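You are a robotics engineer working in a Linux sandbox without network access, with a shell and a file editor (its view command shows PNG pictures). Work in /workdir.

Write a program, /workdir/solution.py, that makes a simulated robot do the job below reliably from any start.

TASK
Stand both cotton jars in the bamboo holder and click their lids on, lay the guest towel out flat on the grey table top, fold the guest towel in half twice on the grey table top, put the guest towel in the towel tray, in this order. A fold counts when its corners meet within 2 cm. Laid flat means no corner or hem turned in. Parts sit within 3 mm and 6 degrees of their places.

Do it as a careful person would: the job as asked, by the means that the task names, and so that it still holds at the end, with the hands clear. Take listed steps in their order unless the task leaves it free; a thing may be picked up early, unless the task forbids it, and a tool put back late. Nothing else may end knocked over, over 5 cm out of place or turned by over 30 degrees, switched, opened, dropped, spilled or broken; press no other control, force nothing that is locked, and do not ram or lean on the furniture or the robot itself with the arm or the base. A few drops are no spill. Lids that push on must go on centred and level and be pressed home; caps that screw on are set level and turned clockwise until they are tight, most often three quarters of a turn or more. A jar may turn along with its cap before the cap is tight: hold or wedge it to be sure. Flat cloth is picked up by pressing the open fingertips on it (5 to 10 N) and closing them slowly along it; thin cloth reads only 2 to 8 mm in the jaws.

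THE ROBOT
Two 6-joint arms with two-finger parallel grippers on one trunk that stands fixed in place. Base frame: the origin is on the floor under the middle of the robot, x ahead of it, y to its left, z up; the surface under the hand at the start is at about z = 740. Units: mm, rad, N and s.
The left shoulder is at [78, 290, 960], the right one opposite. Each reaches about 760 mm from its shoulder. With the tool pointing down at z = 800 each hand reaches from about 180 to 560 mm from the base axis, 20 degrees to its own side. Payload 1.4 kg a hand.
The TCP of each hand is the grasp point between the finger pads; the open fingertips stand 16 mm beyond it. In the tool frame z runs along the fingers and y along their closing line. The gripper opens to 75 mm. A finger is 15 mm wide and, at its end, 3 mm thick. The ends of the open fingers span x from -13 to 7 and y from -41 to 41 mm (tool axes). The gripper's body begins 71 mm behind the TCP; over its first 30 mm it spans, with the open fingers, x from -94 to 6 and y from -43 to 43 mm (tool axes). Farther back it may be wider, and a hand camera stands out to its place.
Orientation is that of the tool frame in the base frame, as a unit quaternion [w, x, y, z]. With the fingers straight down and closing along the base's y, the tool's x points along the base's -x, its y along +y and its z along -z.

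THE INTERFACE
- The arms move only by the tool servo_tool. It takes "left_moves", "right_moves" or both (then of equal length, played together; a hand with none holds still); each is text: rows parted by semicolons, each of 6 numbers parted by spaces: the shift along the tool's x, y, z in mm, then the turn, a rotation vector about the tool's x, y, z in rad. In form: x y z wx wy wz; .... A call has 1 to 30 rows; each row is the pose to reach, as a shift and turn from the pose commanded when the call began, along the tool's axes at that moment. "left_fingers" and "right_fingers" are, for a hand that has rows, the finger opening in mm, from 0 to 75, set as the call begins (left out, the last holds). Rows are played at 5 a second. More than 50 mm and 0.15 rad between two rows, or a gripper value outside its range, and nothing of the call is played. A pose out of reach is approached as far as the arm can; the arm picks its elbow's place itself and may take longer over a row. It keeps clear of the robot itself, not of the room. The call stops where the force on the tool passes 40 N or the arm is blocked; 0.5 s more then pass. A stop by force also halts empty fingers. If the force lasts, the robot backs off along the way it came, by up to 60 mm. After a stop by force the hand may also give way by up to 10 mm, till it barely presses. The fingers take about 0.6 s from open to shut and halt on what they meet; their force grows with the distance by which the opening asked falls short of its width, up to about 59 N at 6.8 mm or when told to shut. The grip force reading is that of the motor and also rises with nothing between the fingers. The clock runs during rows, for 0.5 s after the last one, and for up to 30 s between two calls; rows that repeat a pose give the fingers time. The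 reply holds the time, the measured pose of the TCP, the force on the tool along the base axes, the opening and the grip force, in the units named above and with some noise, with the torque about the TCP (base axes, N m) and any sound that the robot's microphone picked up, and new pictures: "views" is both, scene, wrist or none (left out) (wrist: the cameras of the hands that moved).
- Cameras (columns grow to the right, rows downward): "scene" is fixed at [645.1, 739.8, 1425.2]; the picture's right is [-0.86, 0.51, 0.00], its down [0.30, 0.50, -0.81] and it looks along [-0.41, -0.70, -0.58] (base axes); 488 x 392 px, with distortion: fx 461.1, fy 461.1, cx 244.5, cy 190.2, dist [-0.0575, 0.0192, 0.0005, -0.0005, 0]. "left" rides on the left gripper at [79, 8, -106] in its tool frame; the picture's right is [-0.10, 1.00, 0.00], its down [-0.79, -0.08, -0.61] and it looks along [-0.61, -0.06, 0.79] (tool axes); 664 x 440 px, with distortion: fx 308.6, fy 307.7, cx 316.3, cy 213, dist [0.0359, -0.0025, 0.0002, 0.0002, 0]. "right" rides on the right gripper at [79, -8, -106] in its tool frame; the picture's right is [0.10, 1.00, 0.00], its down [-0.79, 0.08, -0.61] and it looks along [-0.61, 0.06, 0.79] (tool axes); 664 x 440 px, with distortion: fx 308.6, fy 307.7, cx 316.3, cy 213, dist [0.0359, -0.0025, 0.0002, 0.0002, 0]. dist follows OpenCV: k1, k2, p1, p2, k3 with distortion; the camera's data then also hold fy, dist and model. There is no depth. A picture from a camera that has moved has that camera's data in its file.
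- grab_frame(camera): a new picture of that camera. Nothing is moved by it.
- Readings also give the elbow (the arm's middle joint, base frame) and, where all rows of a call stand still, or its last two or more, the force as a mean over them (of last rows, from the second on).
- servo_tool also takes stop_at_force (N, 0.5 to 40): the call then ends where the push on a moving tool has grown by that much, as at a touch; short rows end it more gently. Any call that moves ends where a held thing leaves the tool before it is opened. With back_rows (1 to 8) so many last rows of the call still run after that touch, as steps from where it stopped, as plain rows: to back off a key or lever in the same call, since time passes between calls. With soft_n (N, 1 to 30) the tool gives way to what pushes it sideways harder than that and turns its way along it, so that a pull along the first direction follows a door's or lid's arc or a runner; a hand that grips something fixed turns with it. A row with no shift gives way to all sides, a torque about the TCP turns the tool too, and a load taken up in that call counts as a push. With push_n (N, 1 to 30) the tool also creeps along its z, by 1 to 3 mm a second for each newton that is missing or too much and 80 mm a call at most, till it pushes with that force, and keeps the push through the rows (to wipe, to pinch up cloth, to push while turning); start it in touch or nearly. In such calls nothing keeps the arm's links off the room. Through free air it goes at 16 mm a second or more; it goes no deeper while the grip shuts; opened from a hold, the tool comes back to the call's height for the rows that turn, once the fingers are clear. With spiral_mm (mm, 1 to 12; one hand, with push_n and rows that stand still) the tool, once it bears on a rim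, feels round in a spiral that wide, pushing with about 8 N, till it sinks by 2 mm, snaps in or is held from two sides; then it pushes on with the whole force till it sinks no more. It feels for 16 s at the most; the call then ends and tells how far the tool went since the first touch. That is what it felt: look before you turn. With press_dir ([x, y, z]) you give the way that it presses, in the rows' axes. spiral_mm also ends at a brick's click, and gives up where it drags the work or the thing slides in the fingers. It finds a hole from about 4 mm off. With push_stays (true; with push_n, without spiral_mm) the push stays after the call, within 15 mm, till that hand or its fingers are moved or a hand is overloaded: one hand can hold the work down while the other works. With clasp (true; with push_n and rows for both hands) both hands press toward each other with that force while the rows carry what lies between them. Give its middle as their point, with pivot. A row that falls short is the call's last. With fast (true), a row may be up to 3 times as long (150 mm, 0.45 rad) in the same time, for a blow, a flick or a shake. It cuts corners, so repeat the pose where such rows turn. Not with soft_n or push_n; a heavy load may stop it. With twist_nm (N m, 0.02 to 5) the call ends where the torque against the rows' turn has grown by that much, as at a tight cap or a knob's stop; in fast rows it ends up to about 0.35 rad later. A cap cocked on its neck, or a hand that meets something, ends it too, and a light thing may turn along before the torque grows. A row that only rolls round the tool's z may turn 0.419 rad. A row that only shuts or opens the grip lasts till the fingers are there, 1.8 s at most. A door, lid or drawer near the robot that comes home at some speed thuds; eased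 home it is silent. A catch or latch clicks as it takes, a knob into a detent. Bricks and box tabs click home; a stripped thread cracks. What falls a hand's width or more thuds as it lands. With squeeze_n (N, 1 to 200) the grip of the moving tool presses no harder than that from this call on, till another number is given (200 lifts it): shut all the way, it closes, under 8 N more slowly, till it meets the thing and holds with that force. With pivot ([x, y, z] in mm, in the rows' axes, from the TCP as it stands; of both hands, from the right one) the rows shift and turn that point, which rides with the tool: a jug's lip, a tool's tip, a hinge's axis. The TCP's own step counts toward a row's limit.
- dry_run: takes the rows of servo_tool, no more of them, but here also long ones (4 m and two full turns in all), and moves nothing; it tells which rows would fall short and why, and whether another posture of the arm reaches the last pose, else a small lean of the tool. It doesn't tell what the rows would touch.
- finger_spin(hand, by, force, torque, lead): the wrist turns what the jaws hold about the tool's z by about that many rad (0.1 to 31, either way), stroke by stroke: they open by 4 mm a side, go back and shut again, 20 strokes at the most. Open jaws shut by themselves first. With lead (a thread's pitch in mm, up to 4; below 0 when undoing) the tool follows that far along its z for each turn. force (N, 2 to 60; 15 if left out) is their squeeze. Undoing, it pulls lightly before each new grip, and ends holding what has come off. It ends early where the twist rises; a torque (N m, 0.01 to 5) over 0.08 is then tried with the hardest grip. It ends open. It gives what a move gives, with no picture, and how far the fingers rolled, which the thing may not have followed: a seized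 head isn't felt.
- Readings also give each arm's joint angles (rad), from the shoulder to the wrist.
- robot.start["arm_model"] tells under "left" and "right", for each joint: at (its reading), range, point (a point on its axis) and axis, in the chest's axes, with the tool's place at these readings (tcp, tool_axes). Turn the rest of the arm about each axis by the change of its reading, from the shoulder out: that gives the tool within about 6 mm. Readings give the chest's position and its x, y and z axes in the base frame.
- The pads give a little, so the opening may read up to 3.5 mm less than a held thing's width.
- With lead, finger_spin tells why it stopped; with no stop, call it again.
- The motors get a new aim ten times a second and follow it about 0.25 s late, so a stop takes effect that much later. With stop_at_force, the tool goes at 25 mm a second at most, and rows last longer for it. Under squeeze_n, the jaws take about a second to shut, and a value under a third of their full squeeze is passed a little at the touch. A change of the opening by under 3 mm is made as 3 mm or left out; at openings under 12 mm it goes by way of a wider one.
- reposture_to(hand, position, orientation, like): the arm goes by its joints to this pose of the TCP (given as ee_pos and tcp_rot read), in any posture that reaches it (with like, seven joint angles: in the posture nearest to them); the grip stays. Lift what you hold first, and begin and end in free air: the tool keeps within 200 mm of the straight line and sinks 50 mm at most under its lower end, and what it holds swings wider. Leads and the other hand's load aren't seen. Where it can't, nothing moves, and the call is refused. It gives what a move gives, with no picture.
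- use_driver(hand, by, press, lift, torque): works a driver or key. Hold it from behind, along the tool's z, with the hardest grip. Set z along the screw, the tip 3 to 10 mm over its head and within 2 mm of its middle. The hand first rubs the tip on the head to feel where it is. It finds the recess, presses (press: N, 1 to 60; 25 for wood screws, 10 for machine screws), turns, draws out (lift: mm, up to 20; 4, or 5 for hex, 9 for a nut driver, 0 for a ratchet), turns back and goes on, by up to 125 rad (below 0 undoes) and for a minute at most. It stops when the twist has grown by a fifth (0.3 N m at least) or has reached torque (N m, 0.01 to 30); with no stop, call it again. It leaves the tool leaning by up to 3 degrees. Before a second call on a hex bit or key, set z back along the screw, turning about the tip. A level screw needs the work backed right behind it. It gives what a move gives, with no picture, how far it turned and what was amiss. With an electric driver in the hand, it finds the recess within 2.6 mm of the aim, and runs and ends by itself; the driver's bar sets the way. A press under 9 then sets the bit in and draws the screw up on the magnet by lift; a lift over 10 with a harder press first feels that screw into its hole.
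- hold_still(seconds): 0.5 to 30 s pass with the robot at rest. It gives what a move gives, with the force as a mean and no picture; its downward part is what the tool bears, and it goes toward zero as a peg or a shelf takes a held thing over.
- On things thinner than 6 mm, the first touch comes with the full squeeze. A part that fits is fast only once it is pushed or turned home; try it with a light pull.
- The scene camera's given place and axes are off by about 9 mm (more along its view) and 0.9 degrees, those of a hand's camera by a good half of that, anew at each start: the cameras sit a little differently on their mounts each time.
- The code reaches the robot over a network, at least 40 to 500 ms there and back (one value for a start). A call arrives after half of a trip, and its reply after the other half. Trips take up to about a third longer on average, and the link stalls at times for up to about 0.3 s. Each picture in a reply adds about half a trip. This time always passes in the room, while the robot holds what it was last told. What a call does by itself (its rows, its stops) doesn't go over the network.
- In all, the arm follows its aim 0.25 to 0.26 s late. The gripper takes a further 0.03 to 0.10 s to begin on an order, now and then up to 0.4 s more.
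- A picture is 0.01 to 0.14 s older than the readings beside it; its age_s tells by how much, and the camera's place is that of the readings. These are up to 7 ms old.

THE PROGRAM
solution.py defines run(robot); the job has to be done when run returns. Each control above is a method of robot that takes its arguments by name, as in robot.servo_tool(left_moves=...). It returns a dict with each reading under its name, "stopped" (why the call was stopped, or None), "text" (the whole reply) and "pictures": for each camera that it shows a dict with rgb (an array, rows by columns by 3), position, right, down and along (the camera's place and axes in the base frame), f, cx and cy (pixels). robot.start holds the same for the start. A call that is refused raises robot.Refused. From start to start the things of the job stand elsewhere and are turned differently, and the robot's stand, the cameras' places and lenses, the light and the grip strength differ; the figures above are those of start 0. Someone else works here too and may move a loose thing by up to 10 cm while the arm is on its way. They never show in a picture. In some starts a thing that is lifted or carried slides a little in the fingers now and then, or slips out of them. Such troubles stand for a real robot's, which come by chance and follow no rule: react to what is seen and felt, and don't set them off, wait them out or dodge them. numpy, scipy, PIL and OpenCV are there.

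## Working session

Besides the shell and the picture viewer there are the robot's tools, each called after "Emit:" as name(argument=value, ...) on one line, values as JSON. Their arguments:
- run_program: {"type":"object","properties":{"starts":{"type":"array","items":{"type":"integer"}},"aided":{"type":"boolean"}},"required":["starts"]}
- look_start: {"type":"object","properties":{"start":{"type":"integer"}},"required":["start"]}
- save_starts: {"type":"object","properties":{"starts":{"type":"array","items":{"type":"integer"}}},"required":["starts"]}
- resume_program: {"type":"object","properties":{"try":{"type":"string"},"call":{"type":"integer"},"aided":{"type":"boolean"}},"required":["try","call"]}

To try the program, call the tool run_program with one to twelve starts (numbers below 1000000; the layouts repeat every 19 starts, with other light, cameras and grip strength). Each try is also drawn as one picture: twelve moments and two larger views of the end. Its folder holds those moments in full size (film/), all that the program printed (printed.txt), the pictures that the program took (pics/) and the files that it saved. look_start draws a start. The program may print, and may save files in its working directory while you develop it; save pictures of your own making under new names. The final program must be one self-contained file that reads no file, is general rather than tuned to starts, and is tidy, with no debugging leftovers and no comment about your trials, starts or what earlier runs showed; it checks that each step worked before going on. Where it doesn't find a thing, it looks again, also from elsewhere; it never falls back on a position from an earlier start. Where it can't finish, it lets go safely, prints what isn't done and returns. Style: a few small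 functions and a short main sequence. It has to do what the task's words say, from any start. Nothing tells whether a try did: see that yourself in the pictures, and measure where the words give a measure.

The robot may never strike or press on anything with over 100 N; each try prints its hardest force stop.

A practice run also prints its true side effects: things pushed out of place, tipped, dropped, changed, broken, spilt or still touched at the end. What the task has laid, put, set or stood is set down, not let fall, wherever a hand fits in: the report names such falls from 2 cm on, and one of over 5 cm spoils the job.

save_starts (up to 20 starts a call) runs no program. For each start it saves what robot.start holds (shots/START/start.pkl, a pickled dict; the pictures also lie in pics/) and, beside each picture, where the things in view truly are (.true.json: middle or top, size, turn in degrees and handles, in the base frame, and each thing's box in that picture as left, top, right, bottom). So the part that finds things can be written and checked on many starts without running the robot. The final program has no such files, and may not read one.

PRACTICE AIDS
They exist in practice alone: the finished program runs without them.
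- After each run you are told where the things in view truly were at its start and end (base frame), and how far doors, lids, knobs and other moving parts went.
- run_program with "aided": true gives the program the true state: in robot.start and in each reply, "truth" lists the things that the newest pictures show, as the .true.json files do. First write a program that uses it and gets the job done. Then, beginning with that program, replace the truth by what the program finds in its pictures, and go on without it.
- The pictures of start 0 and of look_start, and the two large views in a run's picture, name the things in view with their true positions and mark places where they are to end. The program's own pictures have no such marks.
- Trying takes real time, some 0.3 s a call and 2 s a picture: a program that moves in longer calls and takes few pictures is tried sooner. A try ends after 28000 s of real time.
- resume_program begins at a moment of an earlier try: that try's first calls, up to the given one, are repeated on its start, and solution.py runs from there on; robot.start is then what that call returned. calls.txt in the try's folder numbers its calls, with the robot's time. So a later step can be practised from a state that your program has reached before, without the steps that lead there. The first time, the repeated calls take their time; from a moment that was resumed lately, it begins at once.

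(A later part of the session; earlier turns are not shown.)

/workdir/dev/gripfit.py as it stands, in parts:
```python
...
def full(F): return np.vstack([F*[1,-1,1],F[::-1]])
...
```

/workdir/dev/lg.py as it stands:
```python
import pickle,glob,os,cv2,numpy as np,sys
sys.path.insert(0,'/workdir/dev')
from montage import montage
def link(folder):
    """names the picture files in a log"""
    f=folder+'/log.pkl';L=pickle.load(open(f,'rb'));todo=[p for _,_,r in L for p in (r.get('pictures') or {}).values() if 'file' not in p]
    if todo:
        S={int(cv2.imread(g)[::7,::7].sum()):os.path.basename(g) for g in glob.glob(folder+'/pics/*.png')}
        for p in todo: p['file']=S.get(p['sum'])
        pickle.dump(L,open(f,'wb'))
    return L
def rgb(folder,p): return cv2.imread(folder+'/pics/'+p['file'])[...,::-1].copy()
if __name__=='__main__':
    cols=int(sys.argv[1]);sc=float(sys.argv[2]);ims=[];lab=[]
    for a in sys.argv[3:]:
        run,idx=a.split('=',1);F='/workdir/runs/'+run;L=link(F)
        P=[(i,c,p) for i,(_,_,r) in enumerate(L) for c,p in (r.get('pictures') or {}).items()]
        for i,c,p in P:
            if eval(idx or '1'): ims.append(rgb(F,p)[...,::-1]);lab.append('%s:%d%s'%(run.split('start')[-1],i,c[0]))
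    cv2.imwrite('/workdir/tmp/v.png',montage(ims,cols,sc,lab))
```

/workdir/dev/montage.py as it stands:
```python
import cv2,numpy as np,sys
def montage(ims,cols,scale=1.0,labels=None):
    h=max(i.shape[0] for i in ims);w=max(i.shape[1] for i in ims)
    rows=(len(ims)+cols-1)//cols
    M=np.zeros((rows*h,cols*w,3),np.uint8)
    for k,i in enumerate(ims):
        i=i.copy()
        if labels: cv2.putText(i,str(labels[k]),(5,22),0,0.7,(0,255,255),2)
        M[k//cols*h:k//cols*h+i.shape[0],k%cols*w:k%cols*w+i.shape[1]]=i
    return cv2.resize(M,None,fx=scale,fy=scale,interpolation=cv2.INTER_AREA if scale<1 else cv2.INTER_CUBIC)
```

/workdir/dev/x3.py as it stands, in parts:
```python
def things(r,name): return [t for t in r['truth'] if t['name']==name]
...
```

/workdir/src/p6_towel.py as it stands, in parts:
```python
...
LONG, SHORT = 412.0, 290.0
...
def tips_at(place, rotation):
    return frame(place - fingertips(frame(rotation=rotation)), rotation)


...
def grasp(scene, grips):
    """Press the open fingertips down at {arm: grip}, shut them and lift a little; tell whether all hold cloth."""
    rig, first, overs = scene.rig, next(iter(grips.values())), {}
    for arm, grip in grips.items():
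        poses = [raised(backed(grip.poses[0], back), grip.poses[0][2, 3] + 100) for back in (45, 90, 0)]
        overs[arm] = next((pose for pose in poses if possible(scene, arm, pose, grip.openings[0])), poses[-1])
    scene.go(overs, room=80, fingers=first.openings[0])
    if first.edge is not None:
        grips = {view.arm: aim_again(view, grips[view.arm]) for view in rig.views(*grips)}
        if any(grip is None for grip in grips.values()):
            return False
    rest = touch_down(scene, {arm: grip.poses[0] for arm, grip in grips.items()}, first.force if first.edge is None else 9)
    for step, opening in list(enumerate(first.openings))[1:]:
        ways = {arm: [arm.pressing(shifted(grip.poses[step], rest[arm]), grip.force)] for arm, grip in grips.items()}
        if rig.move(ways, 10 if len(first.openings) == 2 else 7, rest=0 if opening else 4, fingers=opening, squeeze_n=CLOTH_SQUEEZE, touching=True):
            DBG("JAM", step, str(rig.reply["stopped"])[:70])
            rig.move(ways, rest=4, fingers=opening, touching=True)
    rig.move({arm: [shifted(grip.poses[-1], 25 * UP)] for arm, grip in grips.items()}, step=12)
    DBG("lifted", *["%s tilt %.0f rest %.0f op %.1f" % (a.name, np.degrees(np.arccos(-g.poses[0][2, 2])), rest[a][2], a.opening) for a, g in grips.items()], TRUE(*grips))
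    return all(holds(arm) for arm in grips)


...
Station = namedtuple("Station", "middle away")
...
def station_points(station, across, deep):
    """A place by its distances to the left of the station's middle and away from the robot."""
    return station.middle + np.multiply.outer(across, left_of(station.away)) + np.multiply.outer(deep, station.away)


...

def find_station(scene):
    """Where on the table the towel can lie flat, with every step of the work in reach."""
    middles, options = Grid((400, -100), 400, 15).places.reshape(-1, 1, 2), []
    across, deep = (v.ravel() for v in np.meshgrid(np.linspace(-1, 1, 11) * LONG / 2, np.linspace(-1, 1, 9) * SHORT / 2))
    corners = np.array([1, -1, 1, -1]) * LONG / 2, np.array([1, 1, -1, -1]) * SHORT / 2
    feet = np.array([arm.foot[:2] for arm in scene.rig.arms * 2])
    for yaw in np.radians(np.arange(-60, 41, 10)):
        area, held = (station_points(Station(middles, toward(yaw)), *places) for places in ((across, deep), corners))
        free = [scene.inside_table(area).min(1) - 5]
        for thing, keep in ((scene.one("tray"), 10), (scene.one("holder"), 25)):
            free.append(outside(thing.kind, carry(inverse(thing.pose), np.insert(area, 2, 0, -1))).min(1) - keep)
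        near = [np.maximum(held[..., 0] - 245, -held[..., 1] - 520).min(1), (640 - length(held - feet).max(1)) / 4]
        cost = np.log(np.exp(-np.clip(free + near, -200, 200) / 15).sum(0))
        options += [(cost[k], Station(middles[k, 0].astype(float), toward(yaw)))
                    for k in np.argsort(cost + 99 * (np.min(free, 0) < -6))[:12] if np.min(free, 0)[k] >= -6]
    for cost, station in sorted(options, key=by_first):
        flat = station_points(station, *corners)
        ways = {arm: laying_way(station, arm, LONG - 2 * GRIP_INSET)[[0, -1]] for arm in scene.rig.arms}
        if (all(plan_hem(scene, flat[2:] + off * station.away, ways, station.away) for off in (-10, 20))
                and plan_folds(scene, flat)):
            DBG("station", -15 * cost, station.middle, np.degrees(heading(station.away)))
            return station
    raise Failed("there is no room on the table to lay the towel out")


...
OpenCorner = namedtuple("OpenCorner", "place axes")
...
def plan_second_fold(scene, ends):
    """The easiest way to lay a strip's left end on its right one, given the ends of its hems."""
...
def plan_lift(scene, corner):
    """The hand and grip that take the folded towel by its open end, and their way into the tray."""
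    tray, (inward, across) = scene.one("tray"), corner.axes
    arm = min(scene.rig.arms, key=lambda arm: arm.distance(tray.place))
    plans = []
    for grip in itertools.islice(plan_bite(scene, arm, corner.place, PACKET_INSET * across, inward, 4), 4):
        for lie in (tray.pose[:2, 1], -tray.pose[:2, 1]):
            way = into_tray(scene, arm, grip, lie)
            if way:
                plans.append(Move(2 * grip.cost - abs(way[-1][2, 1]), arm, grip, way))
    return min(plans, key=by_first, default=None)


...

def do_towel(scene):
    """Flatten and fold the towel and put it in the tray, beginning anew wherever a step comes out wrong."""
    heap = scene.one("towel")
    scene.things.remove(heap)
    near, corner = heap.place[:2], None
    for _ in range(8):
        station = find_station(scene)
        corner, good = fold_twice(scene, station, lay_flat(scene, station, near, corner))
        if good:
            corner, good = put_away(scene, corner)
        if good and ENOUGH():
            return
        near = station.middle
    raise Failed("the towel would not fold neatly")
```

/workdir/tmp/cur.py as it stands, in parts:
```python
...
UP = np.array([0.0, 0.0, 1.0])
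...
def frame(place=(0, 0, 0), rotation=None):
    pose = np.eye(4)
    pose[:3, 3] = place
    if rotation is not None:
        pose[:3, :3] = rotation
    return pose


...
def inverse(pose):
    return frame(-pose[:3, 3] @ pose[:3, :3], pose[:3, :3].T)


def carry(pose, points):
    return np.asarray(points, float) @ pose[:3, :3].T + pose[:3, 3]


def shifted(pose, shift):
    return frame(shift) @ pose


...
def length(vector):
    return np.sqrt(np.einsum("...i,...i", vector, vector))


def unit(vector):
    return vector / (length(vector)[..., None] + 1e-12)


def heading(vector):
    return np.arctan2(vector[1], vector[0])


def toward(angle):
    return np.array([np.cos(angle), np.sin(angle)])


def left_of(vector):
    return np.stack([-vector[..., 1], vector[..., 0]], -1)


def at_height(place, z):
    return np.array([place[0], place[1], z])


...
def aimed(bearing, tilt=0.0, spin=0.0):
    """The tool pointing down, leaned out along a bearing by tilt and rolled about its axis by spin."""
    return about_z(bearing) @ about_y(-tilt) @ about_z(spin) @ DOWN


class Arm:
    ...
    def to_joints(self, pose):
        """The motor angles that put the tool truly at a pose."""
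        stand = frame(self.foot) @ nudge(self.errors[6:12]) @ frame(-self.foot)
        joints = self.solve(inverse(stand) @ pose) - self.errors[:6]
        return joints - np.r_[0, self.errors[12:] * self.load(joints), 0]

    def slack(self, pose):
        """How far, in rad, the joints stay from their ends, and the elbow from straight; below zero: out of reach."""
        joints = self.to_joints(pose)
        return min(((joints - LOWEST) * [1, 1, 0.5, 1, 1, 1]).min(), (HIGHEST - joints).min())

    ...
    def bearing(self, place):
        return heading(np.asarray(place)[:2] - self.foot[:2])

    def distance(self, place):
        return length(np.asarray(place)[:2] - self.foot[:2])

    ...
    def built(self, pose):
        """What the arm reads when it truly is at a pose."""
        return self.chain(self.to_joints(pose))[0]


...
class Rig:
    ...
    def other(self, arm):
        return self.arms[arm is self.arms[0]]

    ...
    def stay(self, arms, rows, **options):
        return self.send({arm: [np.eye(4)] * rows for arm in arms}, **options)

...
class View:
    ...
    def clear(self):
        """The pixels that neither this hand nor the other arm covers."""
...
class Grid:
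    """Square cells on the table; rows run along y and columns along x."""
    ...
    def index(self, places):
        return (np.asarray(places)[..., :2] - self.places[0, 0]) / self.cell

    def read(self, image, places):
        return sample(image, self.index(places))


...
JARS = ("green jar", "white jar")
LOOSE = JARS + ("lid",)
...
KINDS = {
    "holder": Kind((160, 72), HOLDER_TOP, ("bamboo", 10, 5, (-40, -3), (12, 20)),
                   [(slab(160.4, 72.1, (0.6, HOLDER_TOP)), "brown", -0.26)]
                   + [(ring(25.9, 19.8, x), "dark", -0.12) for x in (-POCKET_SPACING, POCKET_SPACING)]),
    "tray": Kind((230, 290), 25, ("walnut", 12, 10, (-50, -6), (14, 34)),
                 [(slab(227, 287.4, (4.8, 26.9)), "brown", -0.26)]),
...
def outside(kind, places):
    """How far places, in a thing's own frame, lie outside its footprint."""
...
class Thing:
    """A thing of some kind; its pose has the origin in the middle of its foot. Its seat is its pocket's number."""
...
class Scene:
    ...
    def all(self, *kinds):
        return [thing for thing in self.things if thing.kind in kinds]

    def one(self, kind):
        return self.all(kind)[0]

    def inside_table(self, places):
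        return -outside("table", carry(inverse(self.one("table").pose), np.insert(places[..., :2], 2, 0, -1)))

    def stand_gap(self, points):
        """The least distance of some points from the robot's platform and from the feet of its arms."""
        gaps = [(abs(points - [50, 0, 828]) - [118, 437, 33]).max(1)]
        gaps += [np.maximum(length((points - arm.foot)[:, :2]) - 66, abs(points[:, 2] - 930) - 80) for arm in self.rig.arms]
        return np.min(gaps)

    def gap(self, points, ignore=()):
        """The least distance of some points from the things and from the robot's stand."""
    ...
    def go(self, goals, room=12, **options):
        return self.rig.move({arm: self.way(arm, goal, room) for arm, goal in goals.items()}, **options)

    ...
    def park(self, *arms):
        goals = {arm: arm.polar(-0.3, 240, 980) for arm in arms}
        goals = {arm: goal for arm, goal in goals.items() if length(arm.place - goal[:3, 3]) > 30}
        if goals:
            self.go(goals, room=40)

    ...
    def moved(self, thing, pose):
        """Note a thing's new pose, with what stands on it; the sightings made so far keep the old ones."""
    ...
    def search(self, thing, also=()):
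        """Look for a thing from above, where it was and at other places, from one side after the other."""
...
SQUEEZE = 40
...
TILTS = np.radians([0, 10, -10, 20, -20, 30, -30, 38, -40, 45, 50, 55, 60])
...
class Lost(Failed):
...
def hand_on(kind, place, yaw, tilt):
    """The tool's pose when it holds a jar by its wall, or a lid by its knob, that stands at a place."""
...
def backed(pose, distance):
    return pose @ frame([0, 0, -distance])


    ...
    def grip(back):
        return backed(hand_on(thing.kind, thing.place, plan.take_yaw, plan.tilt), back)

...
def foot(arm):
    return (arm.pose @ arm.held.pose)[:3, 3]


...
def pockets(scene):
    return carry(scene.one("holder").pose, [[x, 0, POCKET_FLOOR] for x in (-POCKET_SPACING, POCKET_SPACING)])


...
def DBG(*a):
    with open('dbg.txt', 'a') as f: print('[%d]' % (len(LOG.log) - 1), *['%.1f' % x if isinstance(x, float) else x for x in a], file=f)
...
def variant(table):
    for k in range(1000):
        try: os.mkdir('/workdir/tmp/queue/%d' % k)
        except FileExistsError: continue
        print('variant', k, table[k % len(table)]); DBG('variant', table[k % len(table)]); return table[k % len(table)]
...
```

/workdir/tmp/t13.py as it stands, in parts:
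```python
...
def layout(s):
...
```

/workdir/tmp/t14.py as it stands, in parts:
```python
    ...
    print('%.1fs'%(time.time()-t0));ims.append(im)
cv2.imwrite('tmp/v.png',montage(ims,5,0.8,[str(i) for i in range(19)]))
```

```bash
cd /workdir; python3 - <<'EOF'
p='src/p6_towel.py'; s=open(p).read()
def between(a,b,new):
    global s
    i=s.index(a); j=s.index(b,i); s=s[:i]+new+s[j:]
between('def find_station(scene):','    for cost, station in sorted(options','''def clearance(station, points):
    """How far some points keep from the towel, as it lies flat at a station."""
    off = points[:, :2] - station.middle
    return np.maximum(abs(off @ left_of(station.away)) - LONG / 2, abs(off @ station.away) - SHORT / 2).min(-1)


def find_station(scene, holder_yields=False):
    """Where on the table the towel can lie flat, with every step of the work in reach."""
    middles, options = Grid((400, -100), 400, 15).places.reshape(-1, 1, 2), []
    corners = np.array([1, -1, 1, -1]) * LONG / 2, np.array([1, 1, -1, -1]) * SHORT / 2
    feet = np.array([arm.foot[:2] for arm in scene.rig.arms * 2])
    for yaw in np.radians(np.arange(-60, 41, 10)):
        stations = Station(middles, toward(yaw))
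        held = station_points(stations, *corners)
        tray, holder = (clearance(stations, footprint(scene.one(kind))) for kind in ("tray", "holder"))
        free = [scene.inside_table(held).min(1) - 5, tray - 10, 25 + holder / 6 if holder_yields else holder - 25]
        near = [np.maximum(held[..., 0] - 245, -held[..., 1] - 520).min(1), (640 - length(held - feet).max(1)) / 4]
        cost = np.log(np.exp(-np.clip(free + near, -200, 200) / 15).sum(0))
        options += [(cost[k], Station(middles[k, 0].astype(float), toward(yaw)))
                    for k in np.argsort(cost + 99 * (np.min(free, 0) < -6))[:12] if np.min(free, 0)[k] >= -6]
''')
i=s.index('def do_towel')
s+='''

# ---------------------------------------------------------------- making room

SHIFTS = [at_height(distance * toward(angle), 0) for distance in range(20, 201, 15) for angle in np.arange(18) * np.pi / 9]


def footprint(thing):
    steps = np.linspace(-0.5, 0.5, 9)
    return carry(thing.pose, np.array(list(itertools.product(steps, steps, [0]))) * (*KINDS[thing.kind].size, 0))


def handles(scene, thing, arm, tilt):
    """Poses and openings with which a hand holds the tray by its rim, or the holder by a jar that stands in it."""
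    if thing.kind == "tray":
        rims = carry(thing.pose, [(112, 0, 14), (-112, 0, 14), (0, 142, 14), (0, -142, 14)])
        return [(tips_at(rim, aimed(heading(rim - thing.place) + spin, tilt)), 30)
                for rim in rims for spin in (np.pi / 2, -np.pi / 2)]
    return [(hand_on(JARS[0], place, arm.bearing(place) + swerve, tilt), 68)
            for swerve in (0, 0.4, -0.4, 0.8, -0.8) for place in pockets(scene)]


def slide(scene, thing, shift):
    """Slide the tray or the holder along the table; tell whether a hand could get at it."""
    rig = scene.rig
    for tilt, arm in itertools.product(TILTS, sorted(rig.arms, key=lambda arm: arm.distance(thing.place))):
        for pose, opening in handles(scene, thing, arm, tilt):
            held = [one for one in scene.things if outside(one.kind, carry(inverse(one.pose), pose[:3, 3])) < 12]
            poses = [backed(end, back) for end in (pose, shifted(pose, shift)) for back in (0, 45, 90)]
            if min(arm.slack(one) for one in poses) < 0.1 or min(
                    scene.room(arm, one, opening, held if k < 3 else scene.things) for k, one in enumerate(poses)) < 8:
                continue
            DBG("slide", thing.kind, shift, arm.name, np.degrees(tilt))
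            scene.park(rig.other(arm))
            scene.go({arm: poses[2]}, room=40, fingers=opening)
            if not rig.move({arm: [backed(pose, back) for back in (45, 20, 8, 3, 0)]}, 12):
                rig.stay([arm], 6, fingers=0, squeeze_n=SQUEEZE)
                rig.move({arm: [poses[3]]}, step=6, rest=1)
                scene.moved(thing, shifted(thing.pose, at_height(arm.place - pose[:3, 3], 0)))
                rig.stay([arm], 4, fingers=opening)
            rig.move({arm: [backed(arm.pose, 45), backed(arm.pose, 90)]}, 20)
            return True
    return False


def slide_clear(scene, thing, clear):
    """Slide a thing the shortest free way, till a measure of its footprint's room is met."""
    own = [thing] + scene.all(*LOOSE)
    for _ in range(3):
        points = footprint(thing)
        if clear(points) > -15:
            return
        room = min(15, scene.gap(points, own))
        if not any(slide(scene, thing, shift) for shift in SHIFTS if clear(points + shift) > 0
                   and scene.inside_table(points + shift).min() > 20 and scene.gap(points + shift, own) >= room):
            return
        scene.search(thing)


def make_room(scene):
    """Draw the tray out from under the robot's platform, and the holder off the place where the towel is to lie."""
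    slide_clear(scene, scene.one("tray"), lambda points: scene.stand_gap(points + 88 * UP) - 10)
    station = find_station(scene, holder_yields=True)
    slide_clear(scene, scene.one("holder"), lambda points: clearance(station, points) - 42)


def put_back(scene, homes):
    """Slide back to {thing: place} what has been moved aside."""
    for thing, home in homes.items():
        if length(home - thing.place) > 35:
            scene.search(thing)
            slide(scene, thing, home - thing.place)
'''
open(p,'w').write(s)
EOF
cat > tmp/t53.py <<'EOF'
import sys;sys.path.insert(0,'/workdir/tmp');from t13 import *
ims=[]
class Stop(Exception):pass
for s in range(19):
    sc,tw=layout(s);t0=time.time();print(s,end=' ');rig=sc.rig
    im=np.full((300,400,3),255,np.uint8);px=lambda p:np.stack([200-np.asarray(p)[...,1]/4,260-np.asarray(p)[...,0]/4],-1).round().astype(np.int32)
    def draw(col):
      for t in sc.things:
        z=S.KINDS[t.kind].size
        if len(z)==2: cv2.polylines(im,[px(S.carry(t.pose,np.array([[1,1,0],[1,-1,0],[-1,-1,0],[-1,1,0]])*[z[0]/2,z[1]/2,0]))],True,col)
    draw((190,190,190))
    def move(ways,*a,**k):
        for arm,w in ways.items(): arm.joints=arm.to_joints(w[-1]);arm.order=arm.built(w[-1])
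        return False
    rig.move=move;rig.stay=lambda*a,**k:False;sc.search=lambda*a:None;sc.park=lambda*a:None;sc.go=lambda g,**k:move({a:[p] for a,p in g.items()})
    heap=S.Thing('towel',S.frame([*tw[:,:2].mean(0),740]));sc.things.append(heap);homes={t:t.place for t in sc.all('tray','holder')}
    cv2.rectangle(im,px([168,437]).tolist(),px([-68,-437]).tolist(),(150,150,150))
    try:
        S.make_room(sc);draw((0,0,0));sc.things.remove(heap)
        st=S.find_station(sc);F=S.station_points(st,np.array([1,-1,1,-1])*206,np.array([1,1,-1,-1])*145);cv2.polylines(im,[px(F[[0,1,3,2]])],True,(160,160,0),2)
        P=S.plan_second_fold(sc,F[2:]+190*st.away);print('f2',P.arm.name,'tilt %.0f'%np.degrees(P.grip.tilt),end=' ')
        M=S.plan_lift(sc,S.OpenCorner(P.goal,np.array([-P.grip.inward,S.unit(P.grip.aside)])));print('lift %.0f'%np.degrees(M.grip.tilt),[int(np.degrees(np.arcsin(abs(p[2,1])))) for p in M.goal],end=' ')
        S.put_back(sc,homes)
    except S.Failed as e:print(e,end='')
    print('%.1fs'%(time.time()-t0));ims.append(im)
cv2.imwrite('tmp/v.png',montage(ims,5,0.8,[str(i) for i in range(19)]))
EOF
python3 tmp/t53.py
```

```text
0 there is no room on the table to lay the towel out32.6s
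1 slide tray [-16.5 -93.6   0. ] right 0.0 station 2.304952842102049 [ 460. -235.] 10.0 slide holder [80.  0.  0.] right 45.0 station 3.717124882397998 [ 445. -250.] 10.0 f2 right tilt 0 lift 0 [8, 0, 8, 20, 42, 42] slide holder [-79.9   0.    0. ] right 45.0 slide tray [16.5 93.5  0. ] right 0.0 2.4s
2 station -6.554305604477362 [490. -85.] 20.0 slide holder [-8.7 49.2  0. ] left 0.0 station 11.158786487157842 [ 430. -100.] 0.0 f2 left tilt 12 lift 0 [8, 8, 8, 20, 42, 42] slide holder [  8.8 -49.3   0. ] left 0.0 15.1s
3 slide tray [-16.5 -93.6   0. ] right 0.0 station -5.7620460542367 [ 475. -220.] 10.0 there is no room on the table to lay the towel out17.1s
4 there is no room on the table to lay the towel out39.9s
5 there is no room on the table to lay the towel out29.4s
6 there is no room on the table to lay the towel out10.6s
7 station 2.0182960879424057 [460. 215.] -10.0 slide holder [110.   0.   0.] left 45.0 station 18.603147050744465 [430.   5.] 0.0 f2 left tilt 0 lift 0 [8, 8, 8, 20, 42, 42] slide holder [-109.9   -0.     0. ] left 45.0 13.9s
8 slide tray [ -24.3 -137.9    0. ] right 0.0 station -7.0548747222822055 [ 475. -205.] 20.0 slide holder [159.7  58.1   0. ] right 50.0 station 2.246878354659205 [ 445. -250.] 10.0 f2 right tilt 0 lift 0 [8, 0, 8, 20, 42, 42] slide holder [-159.7  -58.1    0. ] right 50.0 slide tray [ 24.3 137.8   0. ] right 0.0 15.5s
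9 there is no room on the table to lay the towel out38.5s
10 there is no room on the table to lay the towel out24.7s
11 there is no room on the table to lay the towel out33.8s
12 there is no room on the table to lay the towel out17.8s
13 there is no room on the table to lay the towel out38.5s
14 there is no room on the table to lay the towel out24.8s
15 station 4.651377421476433 [460. 185.] -10.0 slide holder [50.  0.  0.] left 50.0 station 16.06896358748735 [430.   5.] 0.0 f2 left tilt 0 lift 0 [25, 25, 8, 20, 42, 42] slide holder [-49.9  -0.    0. ] left 50.0 13.7s
16 station 2.491966018975688 [460. 170.] -10.0 slide holder [95.  0.  0.] left 50.0 station 4.480133425052202 [460. 170.] -10.0 f2 left tilt 0 lift 24 [25, 25, 8, 20, 42, 42] slide holder [-94.9  -0.    0. ] left 50.0 15.4s
17 there is no room on the table to lay the towel out9.2s
18 there is no room on the table to lay the towel out10.9s
```

```bash
cd /workdir; python3 - <<'EOF'
p='src/p6_towel.py'; s=open(p).read()
def sub(a,b):
    global s
    assert s.count(a)==1,a
    s=s.replace(a,b)
sub('''def find_station(scene, holder_yields=False):
    """Where on the table the towel can lie flat, with every step of the work in reach."""
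    middles, options''','''def find_station(scene, holder_yields=False):
    """Where on the table the towel can lie flat, with every step of the work in reach."""
    footprints = [footprint(scene.one(kind)) for kind in ("tray", "holder")]
    if holder_yields:
        scene = copy.copy(scene)
        scene.things = scene.all("table", "tray")
    middles, options''')
sub('''(clearance(stations, footprint(scene.one(kind))) for kind in ("tray", "holder"))''','''(clearance(stations, points) for points in footprints)''')
sub('25 + holder / 6 if holder_yields','20 + holder / 3 if holder_yields')
sub('''np.argsort(cost + 99 * (np.min(free, 0) < -6))[:12] if np.min(free, 0)[k] >= -6]''','''np.argsort(cost + 99 * (least < -6))[:12] if least[k] >= -6]''')
sub('''        options += [(cost[k], Station''','''        least = np.min(free[:3 - holder_yields], 0)
        options += [(cost[k], Station''')
open(p,'w').write(s)
EOF
python3 tmp/t53.py
```

```text
0 station 7.104595981803436 [ 430. -100.] 0.0 slide holder [ 8.7 49.2  0. ] left 10.0 station 9.143009793361829 [ 430. -115.] 0.0 f2 right tilt 24 lift 0 [8, 8, 8, 20, 42, 42] slide holder [ -8.6 -49.3  -0. ] left 10.0 1.6s
1 slide tray [-16.5 -93.6   0. ] right 0.0 station -1.0654043052230415 [ 445. -250.] 10.0 slide holder [65.  0.  0.] right 38.0 station 1.6559478530097091 [ 430. -235.] 0.0 f2 right tilt 0 lift 0 [8, 0, 8, 20, 42, 42] slide holder [-64.9   0.    0. ] right 38.0 slide tray [16.5 93.5  0. ] right 0.0 2.4s
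2 station 8.279758662428488 [ 430. -100.] 0.0 slide holder [25.  43.3  0. ] left 0.0 station 9.496215094248056 [ 430. -115.] 0.0 f2 right tilt 24 lift 0 [8, 8, 8, 20, 42, 42] slide holder [-24.9 -43.3   0. ] left 0.0 1.6s
3 slide tray [-16.5 -93.6   0. ] right 0.0 station -11.86310733181798 [ 445. -355.] 10.0 slide holder [16.5 93.6  0. ] right 10.0 station -8.575245955832148 [ 445. -355.] 10.0 f2 right tilt 0 lift 0 [8, 0, 8, 20, 42, 42] slide holder [-16.4 -93.5   0. ] right 10.0 slide tray [16.5 93.5  0. ] right 0.0 1.7s
4 station 14.177228416845576 [ 430. -115.] 0.0 station 14.473535009783367 [ 430. -130.] 0.0 f2 right tilt 18 lift 0 [25, 25, 8, 20, 42, 42] 1.2s
5 station 9.01494966191334 [430.  50.] 0.0 slide holder [49.8 41.8  0. ] left 29.999999999999996 station 10.518012591929951 [430.  35.] 0.0 f2 left tilt 0 lift 0 [0, 0, 8, 20, 35, 35] slide holder [-49.7 -41.8   0. ] left 29.999999999999996 1.7s
6 station 14.868442440473936 [430. 110.] 0.0 station 15.807196415594513 [430. 110.] 0.0 f2 left tilt 0 lift 0 [0, 0, 8, 20, 27, 27] 1.2s
7 station 7.924955558697655 [430. -85.] 0.0 slide holder [32.5 56.3  0. ] left 20.0 station 10.153830492776509 [ 430. -100.] 0.0 f2 left tilt 12 lift 0 [8, 8, 8, 20, 42, 42] slide holder [-32.4 -56.3   0. ] left 20.0 1.7s
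8 slide tray [ -24.3 -137.9    0. ] right 0.0 station -6.929617089352103 [ 445. -295.] 10.0 slide holder [131.6  47.9   0. ] right 38.0 station -2.4510544648102286 [ 445. -295.] 10.0 f2 right tilt 0 lift 0 [8, 0, 8, 20, 42, 42] slide holder [-131.5  -47.8    0. ] right 38.0 slide tray [ 24.3 137.8   0. ] right 0.0 2.6s
9 station 14.414869522423079 [445. -40.] 0.0 station 12.250150425699594 [445. -55.] 0.0 f2 left tilt 6 lift 0 [17, 8, 8, 20, 42, 42] 1.2s
10 station 10.58878854398059 [445. -10.] 0.0 slide holder [17.5 30.3  0. ] left 0.0 station 9.680461923855072 [445. -10.] 0.0 f2 left tilt 6 lift 0 [0, 0, 8, 20, 42, 35] 1.2s
11 station 15.109408357058426 [445.   5.] 0.0 station 11.052713122380315 [445. -10.] 0.0 f2 left tilt 6 lift 0 [8, 0, 8, 20, 42, 42] 1.1s
12 station 11.927965058180622 [430.  50.] 0.0 slide holder [ 3.5 19.7  0. ] left 0.0 station 10.95565176547778 [445.  35.] 0.0 f2 left tilt 0 lift 0 [8, 0, 8, 20, 42, 42] 1.2s
13 station 12.351747962980511 [430. -85.] 0.0 station 8.347199285191158 [ 430. -115.] 0.0 f2 right tilt 24 lift 0 [8, 8, 8, 20, 42, 42] 1.3s
14 station 16.758019400770745 [430. -70.] 0.0 station 17.187340883442232 [430. -85.] 0.0 f2 left tilt 12 lift 0 [8, 8, 8, 20, 42, 42] 1.3s
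15 station 11.585737011809128 [430.   5.] 0.0 slide holder [35.  0.  0.] left 45.0 station 11.74615233949871 [430.   5.] 0.0 f2 left tilt 0 lift 0 [25, 25, 8, 20, 42, 42] 1.5s
16 station -3.104095426551535 [445. 185.] -10.0 slide holder [80.  0.  0.] left 45.0 station 1.2769028794818027 [445. 185.] -10.0 f2 left tilt 0 lift 24 [25, 25, 8, 20, 42, 42] slide holder [-79.9  -0.    0. ] left 45.0 8.0s
17 station 21.395587814649335 [445.  20.] 0.0 station 21.653612134421877 [445.  20.] 0.0 f2 left tilt 0 lift 0 [8, 0, 8, 20, 42, 42] 1.1s
18 station 15.58039976547104 [430. 110.] 0.0 station 16.313061447780733 [430. 110.] 0.0 f2 left tilt 0 lift 0 [0, 0, 8, 20, 27, 27] 1.1s
```

View /workdir/tmp/v.png

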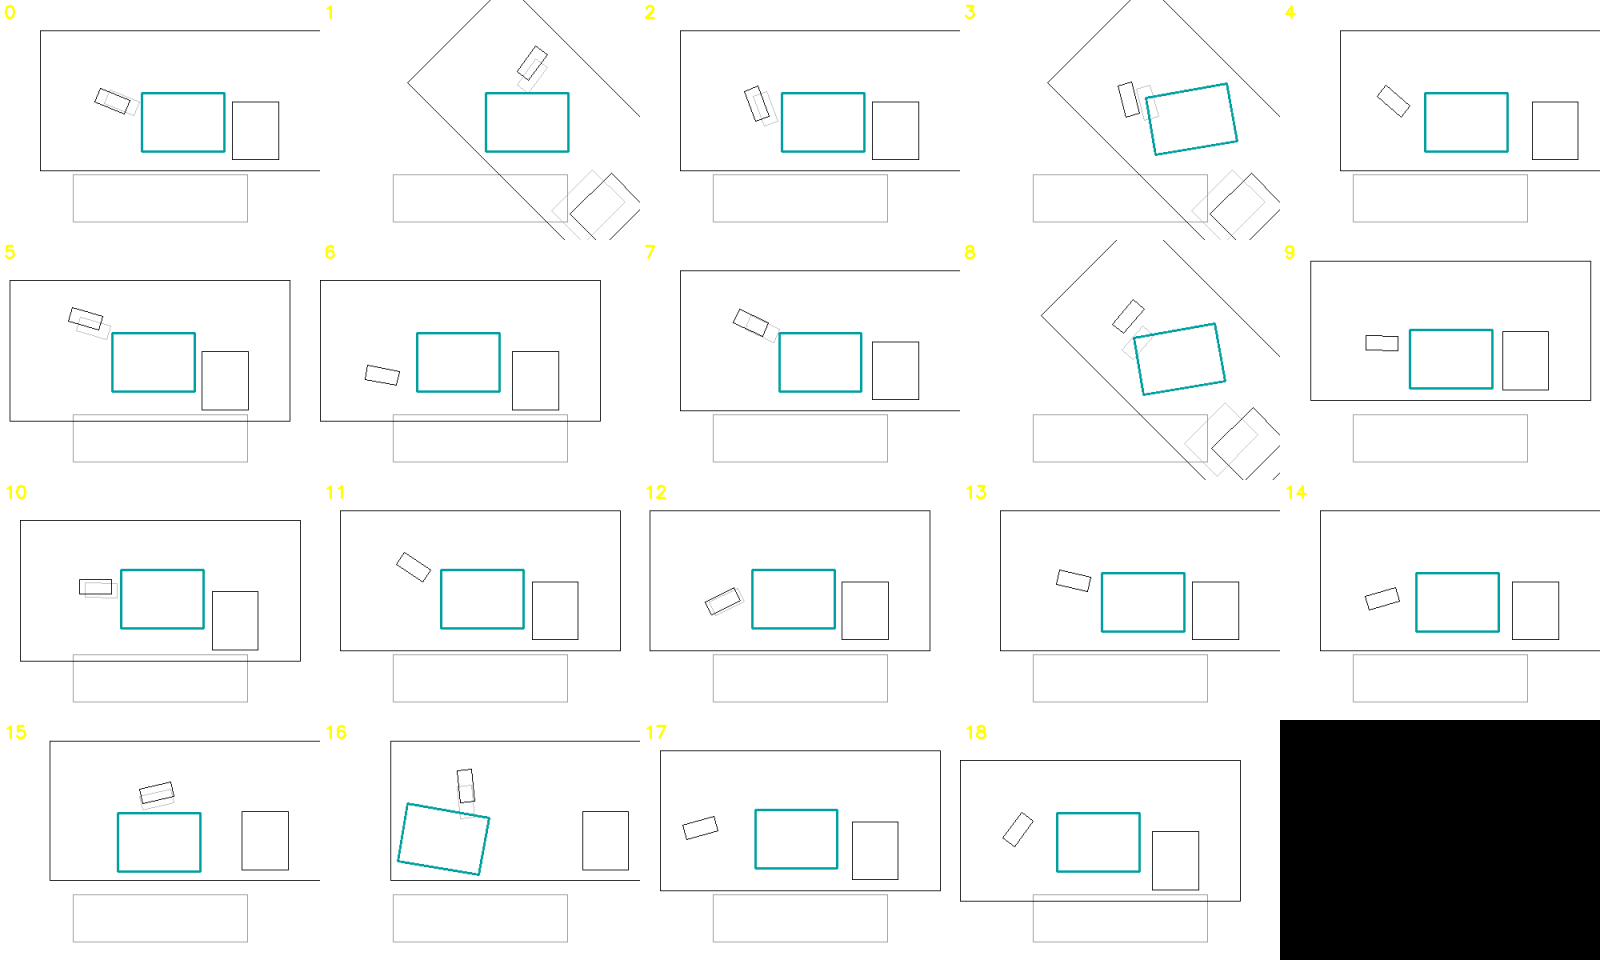

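```bash
cd /workdir; python3 - <<'EOF'
p='src/p6_towel.py'; s=open(p).read()
def sub(a,b):
    global s
    assert s.count(a)==1,a
    s=s.replace(a,b)
sub('20 + holder / 3 if holder_yields','22 + holder / 7 if holder_yields')
sub('PACKET_INSET * across, inward, 4), 4):','PACKET_INSET * across, inward, 4), 9):')
sub('''        room = min(15, scene.gap(points, own))
''','''        room, margin = min(15, scene.gap(points, own)), min(130, scene.inside_table(points).min())
''')
sub('scene.inside_table(points + shift).min() > 20 and','scene.inside_table(points + shift).min() >= margin and')
open(p,'w').write(s)
EOF
python3 tmp/t53.py | cut -c1-250; grep -v "^$" runs/074_start43/dbg.txt | tail -32 | cut -c1-160; cat runs/074_start43/err.txt | tail -3
```

```text
0 station 8.494014576849688 [430. -85.] 0.0 slide holder [11.3 64.   0. ] left 10.0 station 12.58900543875276 [ 430. -100.] 0.0 f2 left tilt 12 lift 0 [8, 8, 8, 20, 42, 42] slide holder [-11.2 -64.   -0. ] left 10.0 1.8s
1 slide tray [-16.5 -93.6   0. ] right 0.0 station 1.5651094023728338 [ 460. -235.] 10.0 slide holder [72.8 61.1  0. ] right 45.0 station 4.02881313739158 [ 445. -250.] 10.0 f2 right tilt 0 lift 0 [8, 0, 8, 20, 42, 42] slide holder [-72.7 -61.    0. 
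2 station 9.058171553456384 [430. -85.] 0.0 slide holder [32.5 56.3  0. ] left 0.0 station 12.729351645750734 [ 430. -100.] 0.0 f2 left tilt 12 lift 0 [8, 8, 8, 20, 42, 42] slide holder [-32.4 -56.3   0. ] left 0.0 1.6s
3 slide tray [-16.5 -93.6   0. ] right 0.0 station -5.48925561000512 [ 445. -250.] 10.0 slide holder [185.   0.   0.] right 38.0 station 2.7966617806701835 [ 445. -250.] 10.0 f2 right tilt 0 lift 0 [8, 0, 8, 20, 42, 42] slide holder [-184.9    0.    
4 station 12.051551443008975 [ 430. -100.] 0.0 station 14.473535009783367 [ 430. -130.] 0.0 f2 right tilt 18 lift 0 [25, 25, 8, 20, 42, 42] 1.5s
5 station 9.7429442453393 [430.  50.] 0.0 slide holder [49.8 41.8  0. ] left 29.999999999999996 station 10.518012591929951 [430.  35.] 0.0 f2 left tilt 0 lift 0 [0, 0, 8, 20, 35, 35] slide holder [-49.7 -41.8   0. ] left 29.999999999999996 1.9s
6 station 12.541374750324588 [430. 110.] 0.0 station 15.807196415594513 [430. 110.] 0.0 f2 left tilt 0 lift 0 [0, 0, 8, 20, 27, 27] 1.5s
7 station 9.393045831598496 [430. -70.] 0.0 slide holder [40.  69.3  0. ] left 29.999999999999996 station 13.152737825004074 [ 430. -100.] 0.0 f2 left tilt 12 lift 0 [8, 8, 8, 20, 42, 42] slide holder [-39.9 -69.3   0. ] left 29.999999999999996 2.0s
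8 slide tray [ -24.3 -137.9    0. ] right 0.0 station -1.2823313740948332 [ 460. -235.] 10.0 slide holder [185.   0.   0.] right 50.0 station 4.049425994088987 [ 445. -250.] 10.0 f2 right tilt 0 lift 0 [8, 0, 8, 20, 42, 42] slide holder [-184.9    0.
9 station 12.66239200810894 [445. -25.] 0.0 station 12.250150425699594 [445. -55.] 0.0 f2 left tilt 6 lift 0 [17, 8, 8, 20, 42, 42] 1.3s
10 station 11.218115696963379 [445.   5.] 0.0 slide holder [25.  43.3  0. ] left 0.0 station 13.553337385506424 [445. -10.] 0.0 f2 left tilt 6 lift 0 [0, 0, 8, 20, 42, 35] slide holder [-24.9 -43.3   0. ] left 0.0 1.4s
11 station 13.297223282002546 [445.   5.] 0.0 station 11.052713122380315 [445. -10.] 0.0 f2 left tilt 6 lift 0 [8, 0, 8, 20, 42, 42] 1.6s
12 station 10.980245193792703 [430.  50.] 0.0 slide holder [ 3.5 19.7  0. ] left 0.0 station 10.95565176547778 [445.  35.] 0.0 f2 left tilt 0 lift 0 [8, 0, 8, 20, 42, 42] 1.2s
13 station 11.22430877892016 [430. -70.] 0.0 slide holder [17.5 30.3  0. ] left 10.0 station 14.153350344491303 [ 430. -100.] 0.0 f2 left tilt 12 lift 0 [8, 8, 8, 20, 42, 42] 1.6s
14 station 14.132898412027362 [430. -70.] 0.0 station 17.187340883442232 [430. -85.] 0.0 f2 left tilt 12 lift 0 [8, 8, 8, 20, 42, 42] 1.5s
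15 station 11.539400421420755 [445.   5.] 0.0 slide holder [50.  0.  0.] left 50.0 station 16.06896358748735 [430.   5.] 0.0 f2 left tilt 0 lift 0 [25, 25, 8, 20, 42, 42] slide holder [-49.9  -0.    0. ] left 50.0 2.1s
16 station 8.403355718626498 [430.   5.] 0.0 slide holder [80.  0.  0.] left 45.0 station 13.015829153004162 [430.   5.] 0.0 f2 left tilt 0 lift 24 [25, 25, 8, 20, 42, 42] slide holder [-79.9  -0.    0. ] left 45.0 1.9s
17 station 19.37219391461836 [445.  20.] 0.0 station 21.653612134421877 [445.  20.] 0.0 f2 left tilt 0 lift 0 [8, 0, 8, 20, 42, 42] 1.4s
18 station 13.392051762806727 [430. 110.] 0.0 station 16.313061447780733 [430. 110.] 0.0 f2 left tilt 0 lift 0 [0, 0, 8, 20, 27, 27] 1.7s
[104] RELAY lid left [-10.   21.3   7.2] [390.2 341.9 740. ]
[106] take lid 0.8 [192.4 398.  740. ]
[108] take lid None [192.4 398.  740. ]
[109] lost
[111] RELAY lid left [-10.   21.4   7.3] [390.1 342.  740. ]
[113] take lid 0.3 [192.6 398.  740. ]
[115] take lid None [192.6 398.  740. ]
[116] lost
[118] RELAY lid left [-10.   21.2   7.2] [390.2 341.8 740. ]
[120] take lid 0.9 [192.2 397.8 740. ]
[122] take lid None [192.2 397.8 740. ]
[123] lost
[125] RELAY lid left [-10.   21.4   7.3] [390.2 342.1 740. ]
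[127] take lid 0.6 [192.5 397.9 740. ]
[129] take lid None [192.5 397.9 740. ]
[130] lost
[132] RELAY lid left [-10.   21.4   7.3] [390.3 342.2 740. ]
[134] take lid 0.6 [192.7 397.9 740. ]
[136] take lid None [192.7 397.9 740. ]
[137] lost
[139] RELAY lid left [-10.   21.2   7.2] [390.3 341.9 740. ]
[141] take lid 0.3 [193.1 397.6 740. ]
[143] take lid None [193.1 397.6 740. ]
[144] lost
[146] RELAY lid left [-10.   21.3   7.2] [390.2 341.9 740. ]
[148] take lid 0.4 [192.8 397.8 740. ]
[150] take lid None [192.8 397.8 740. ]
[151] lost
[153] RELAY lid left [-10.   21.3   7.2] [390.1 341.9 740. ]
[155] take lid 0.3 [192.9 397.9 740. ]
[157] take lid None [192.9 397.9 740. ]
[158] lost
  File "solution.py", line 1306, in fill_holder
    raise Failed("a %s would not go into its place" % kinds[0])
<run_path>.Failed: a lid would not go into its place
```

```bash
cd /workdir; python3 dev/lg.py 2 1 "074_start43=i in (106,108)"; python3 - <<'EOF'
import sys;sys.path.insert(0,'dev');import lg,numpy as np
L=lg.link('/workdir/runs/074_start43')
for i in range(104,111):
    n,k,r=L[i];print(i,n,r['left_ee_pos'],r['left_ft_force'],r['stopped'],[ (a,str(b)[:150]) for a,b in r.items() if a not in L[0][2] and 'so far' not in a and 'allow' not in a])
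EOF
grep -v "^$" runs/074_start53/dbg.txt | cut -c1-170 | head -70
```

```text
104 servo_tool [220.7, 410.1, 964.6] [-0.7, 0.6, -2.4] None [('left_mean force', '[-0.72, -0.62, -1.45]'), ('right_mean force', '[-0.17, 0.07, -0.06]')]
105 servo_tool [209.5, 406.7, 866.0] [0.5, -0.2, 0.0] None [('left_mean force', '[0.33, 0.34, 0.95]'), ('right_mean force', '[-0.29, 0.16, 0.06]')]
106 servo_tool [209.4, 406.7, 866.0] [-0.1, 0.3, 1.9] None [('left_mean force', '[0.55, 0.24, 1.28]'), ('right_mean force', '[-0.42, 0.0, -0.35]')]
107 servo_tool [201.2, 399.9, 820.7] [0.8, 0.3, 1.7] None []
108 servo_tool [201.0, 399.8, 820.7] [-0.1, -0.4, 1.3] None [('left_mean force', '[-0.18, 0.01, 1.59]'), ('right_mean force', '[-0.14, -0.26, 0.24]')]
109 servo_tool [207.4, 399.4, 862.6] [0.1, 0.2, -2.8] None []
110 servo_tool [223.0, 408.6, 961.3] [-2.7, -1.3, -1.8] None [('left_mean force', '[-2.4, -1.93, -0.62]'), ('right_mean force', '[0.14, 0.08, -0.37]')]
[23] PLAN white jar left [ 55.  -38.5 -19.7] 2.4
[26] take white jar 0.2 [403.6 248.5 740. ]
[28] take white jar 0.7 [403.4 247.9 740. ]
[29] at grip [ 0.7 -0.4  0.3]
[32] held white jar [ 0.5  0.  -3.5] [ 0.2  0.4 -0.1] 0.50
[32] support holder 2.0 [687.  37. 740.]
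[34] down False [ 1.7  0.9 -1. ] [-2.3  2.   1.7]
[34] pull [-42.4 -19.7   0. ]
[38] held white jar [ 0.4  0.  -3.5] [ 0.1  0.3 -3.6] 0.53
[38] support holder 8.7 [651.4  22.9 740. ]
[40] down False [-0.1  1.6 -0.4] [ 0.6 -0.1  0.8]
[43] holder 1.5
[43] confirm [-2.2  1.7  0. ]
[43] PLAN green jar left [ 45.  -41.  -22.2] 1.8
[45] take green jar None [379.4 144.2 740. ]
[45] lost
[47] PLAN green jar left [ 45.  -54.6 -22.3] 1.8
[49] take green jar 2.8 [356.4  53.4 740. ]
[51] take green jar 0.6 [356.2  52.9 740. ]
[52] at grip [ 0.4 -0.2  0.2]
[55] held green jar [ 3.7 -0.3 -3.9] [-0.2  0.3 -0.1] 1.01
[55] support holder 1.5 [651.1  24.1 740. ]
[57] down False [ 6.5 -3.1  8.9] [-0.7 -0.7  8.3]
[58] held green jar [ 6.8  0.3 -5.6] [ 7.   4.5 -2.3] 0.94
[59] spiral [19.1 -8.1 -0.3] [-6.7  2.5  1.3] {'the left tool went since the first touch': [8.3, -2.9, -11.3], 'stopped in row 4 (left hand)': 'it sank and bears again, o
[60] down False [ 5.6 -2.4  0.8] [-2.6  0.9 -0.4]
[60] pull [-11.9  -5.6   0. ]
[64] holder 4.8
[64] confirm [ 0.7 -0.   0. ]
[64] RELAY lid left [  0.  -37.2 -27.9] [421.3 109.1 740. ]
[66] take lid 0.6 [303.6 114.7 740. ]
[68] take lid 0.4 [303.6 114.3 740. ]
[69] at grip [ 0.9 -0.9 -2.4]
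[72] held lid [-0.7  0.  -2.9] [ 0.3  0.6 -2. ] 1.10
[74] down True [-1.6  0.2  0.3] [ 0.9 -0.2  3.2]
[76] PLAN lid right [50.  48.5 25.3] 2.8
[79] take lid 2.3 [421.1 106.8 740. ]
[81] take lid 0.7 [420.4 106.9 740. ]
[82] at grip [-1.4 -1.4 -0.1]
[85] held lid [ 0.   0.1 -1.5] [ 0.6 -0.4  1. ] 0.98
[85] support white jar 2.2 [657.1 -15.7 748. ]
[87] down False [1.8 0.7 1.3] [4.  1.7 3.1]
[88] click 25 [660.1 -13.4 813.6] [3.4 0.7 0.5] {'heard': 'snap'}
[91] holder None
[91] confirm [3.4 0.1 0. ]
[91] PLAN lid left [ 45.   59.  -22.9] 2.4
[94] take lid 2.8 [357.2 371.5 740. ]
[96] take lid 1.9 [357.2 373.4 740. ]
[97] at grip [ 1.1  1.2 -1. ]
[100] held lid [-0.3  0.1 -0.2] [ 0.5 -0.4 -1.7] 0.81
[100] support green jar 2.5 [620.9  64.1 748. ]
[102] down False [ 3.2 -3.5  5.3] [-1.8  0.   5.7]
[103] held lid [ 1.2 -0.2 -1.5] [-2.5  1.   2.3] 1.00
[104] spiral [ 0.5 -4.9 -0.6] [-2.3  0.6 11. ] {'the left tool went since the first touch': [-4.2, 0.4, -3.1]}
[105] down False [ 5.4 -5.  -1.2] [-4.4  1.8 13.2]
[106] click 25 [626.1  59.1 810.2] [-0.6 -0.1 16.6] 
[107] click 32 [623.6  63.1 805.8] [-2.   1.5 17.8] {'heard': 'snap'}
[110] holder 2.0
[110] confirm False
[112] confirm False
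[112] lost
```

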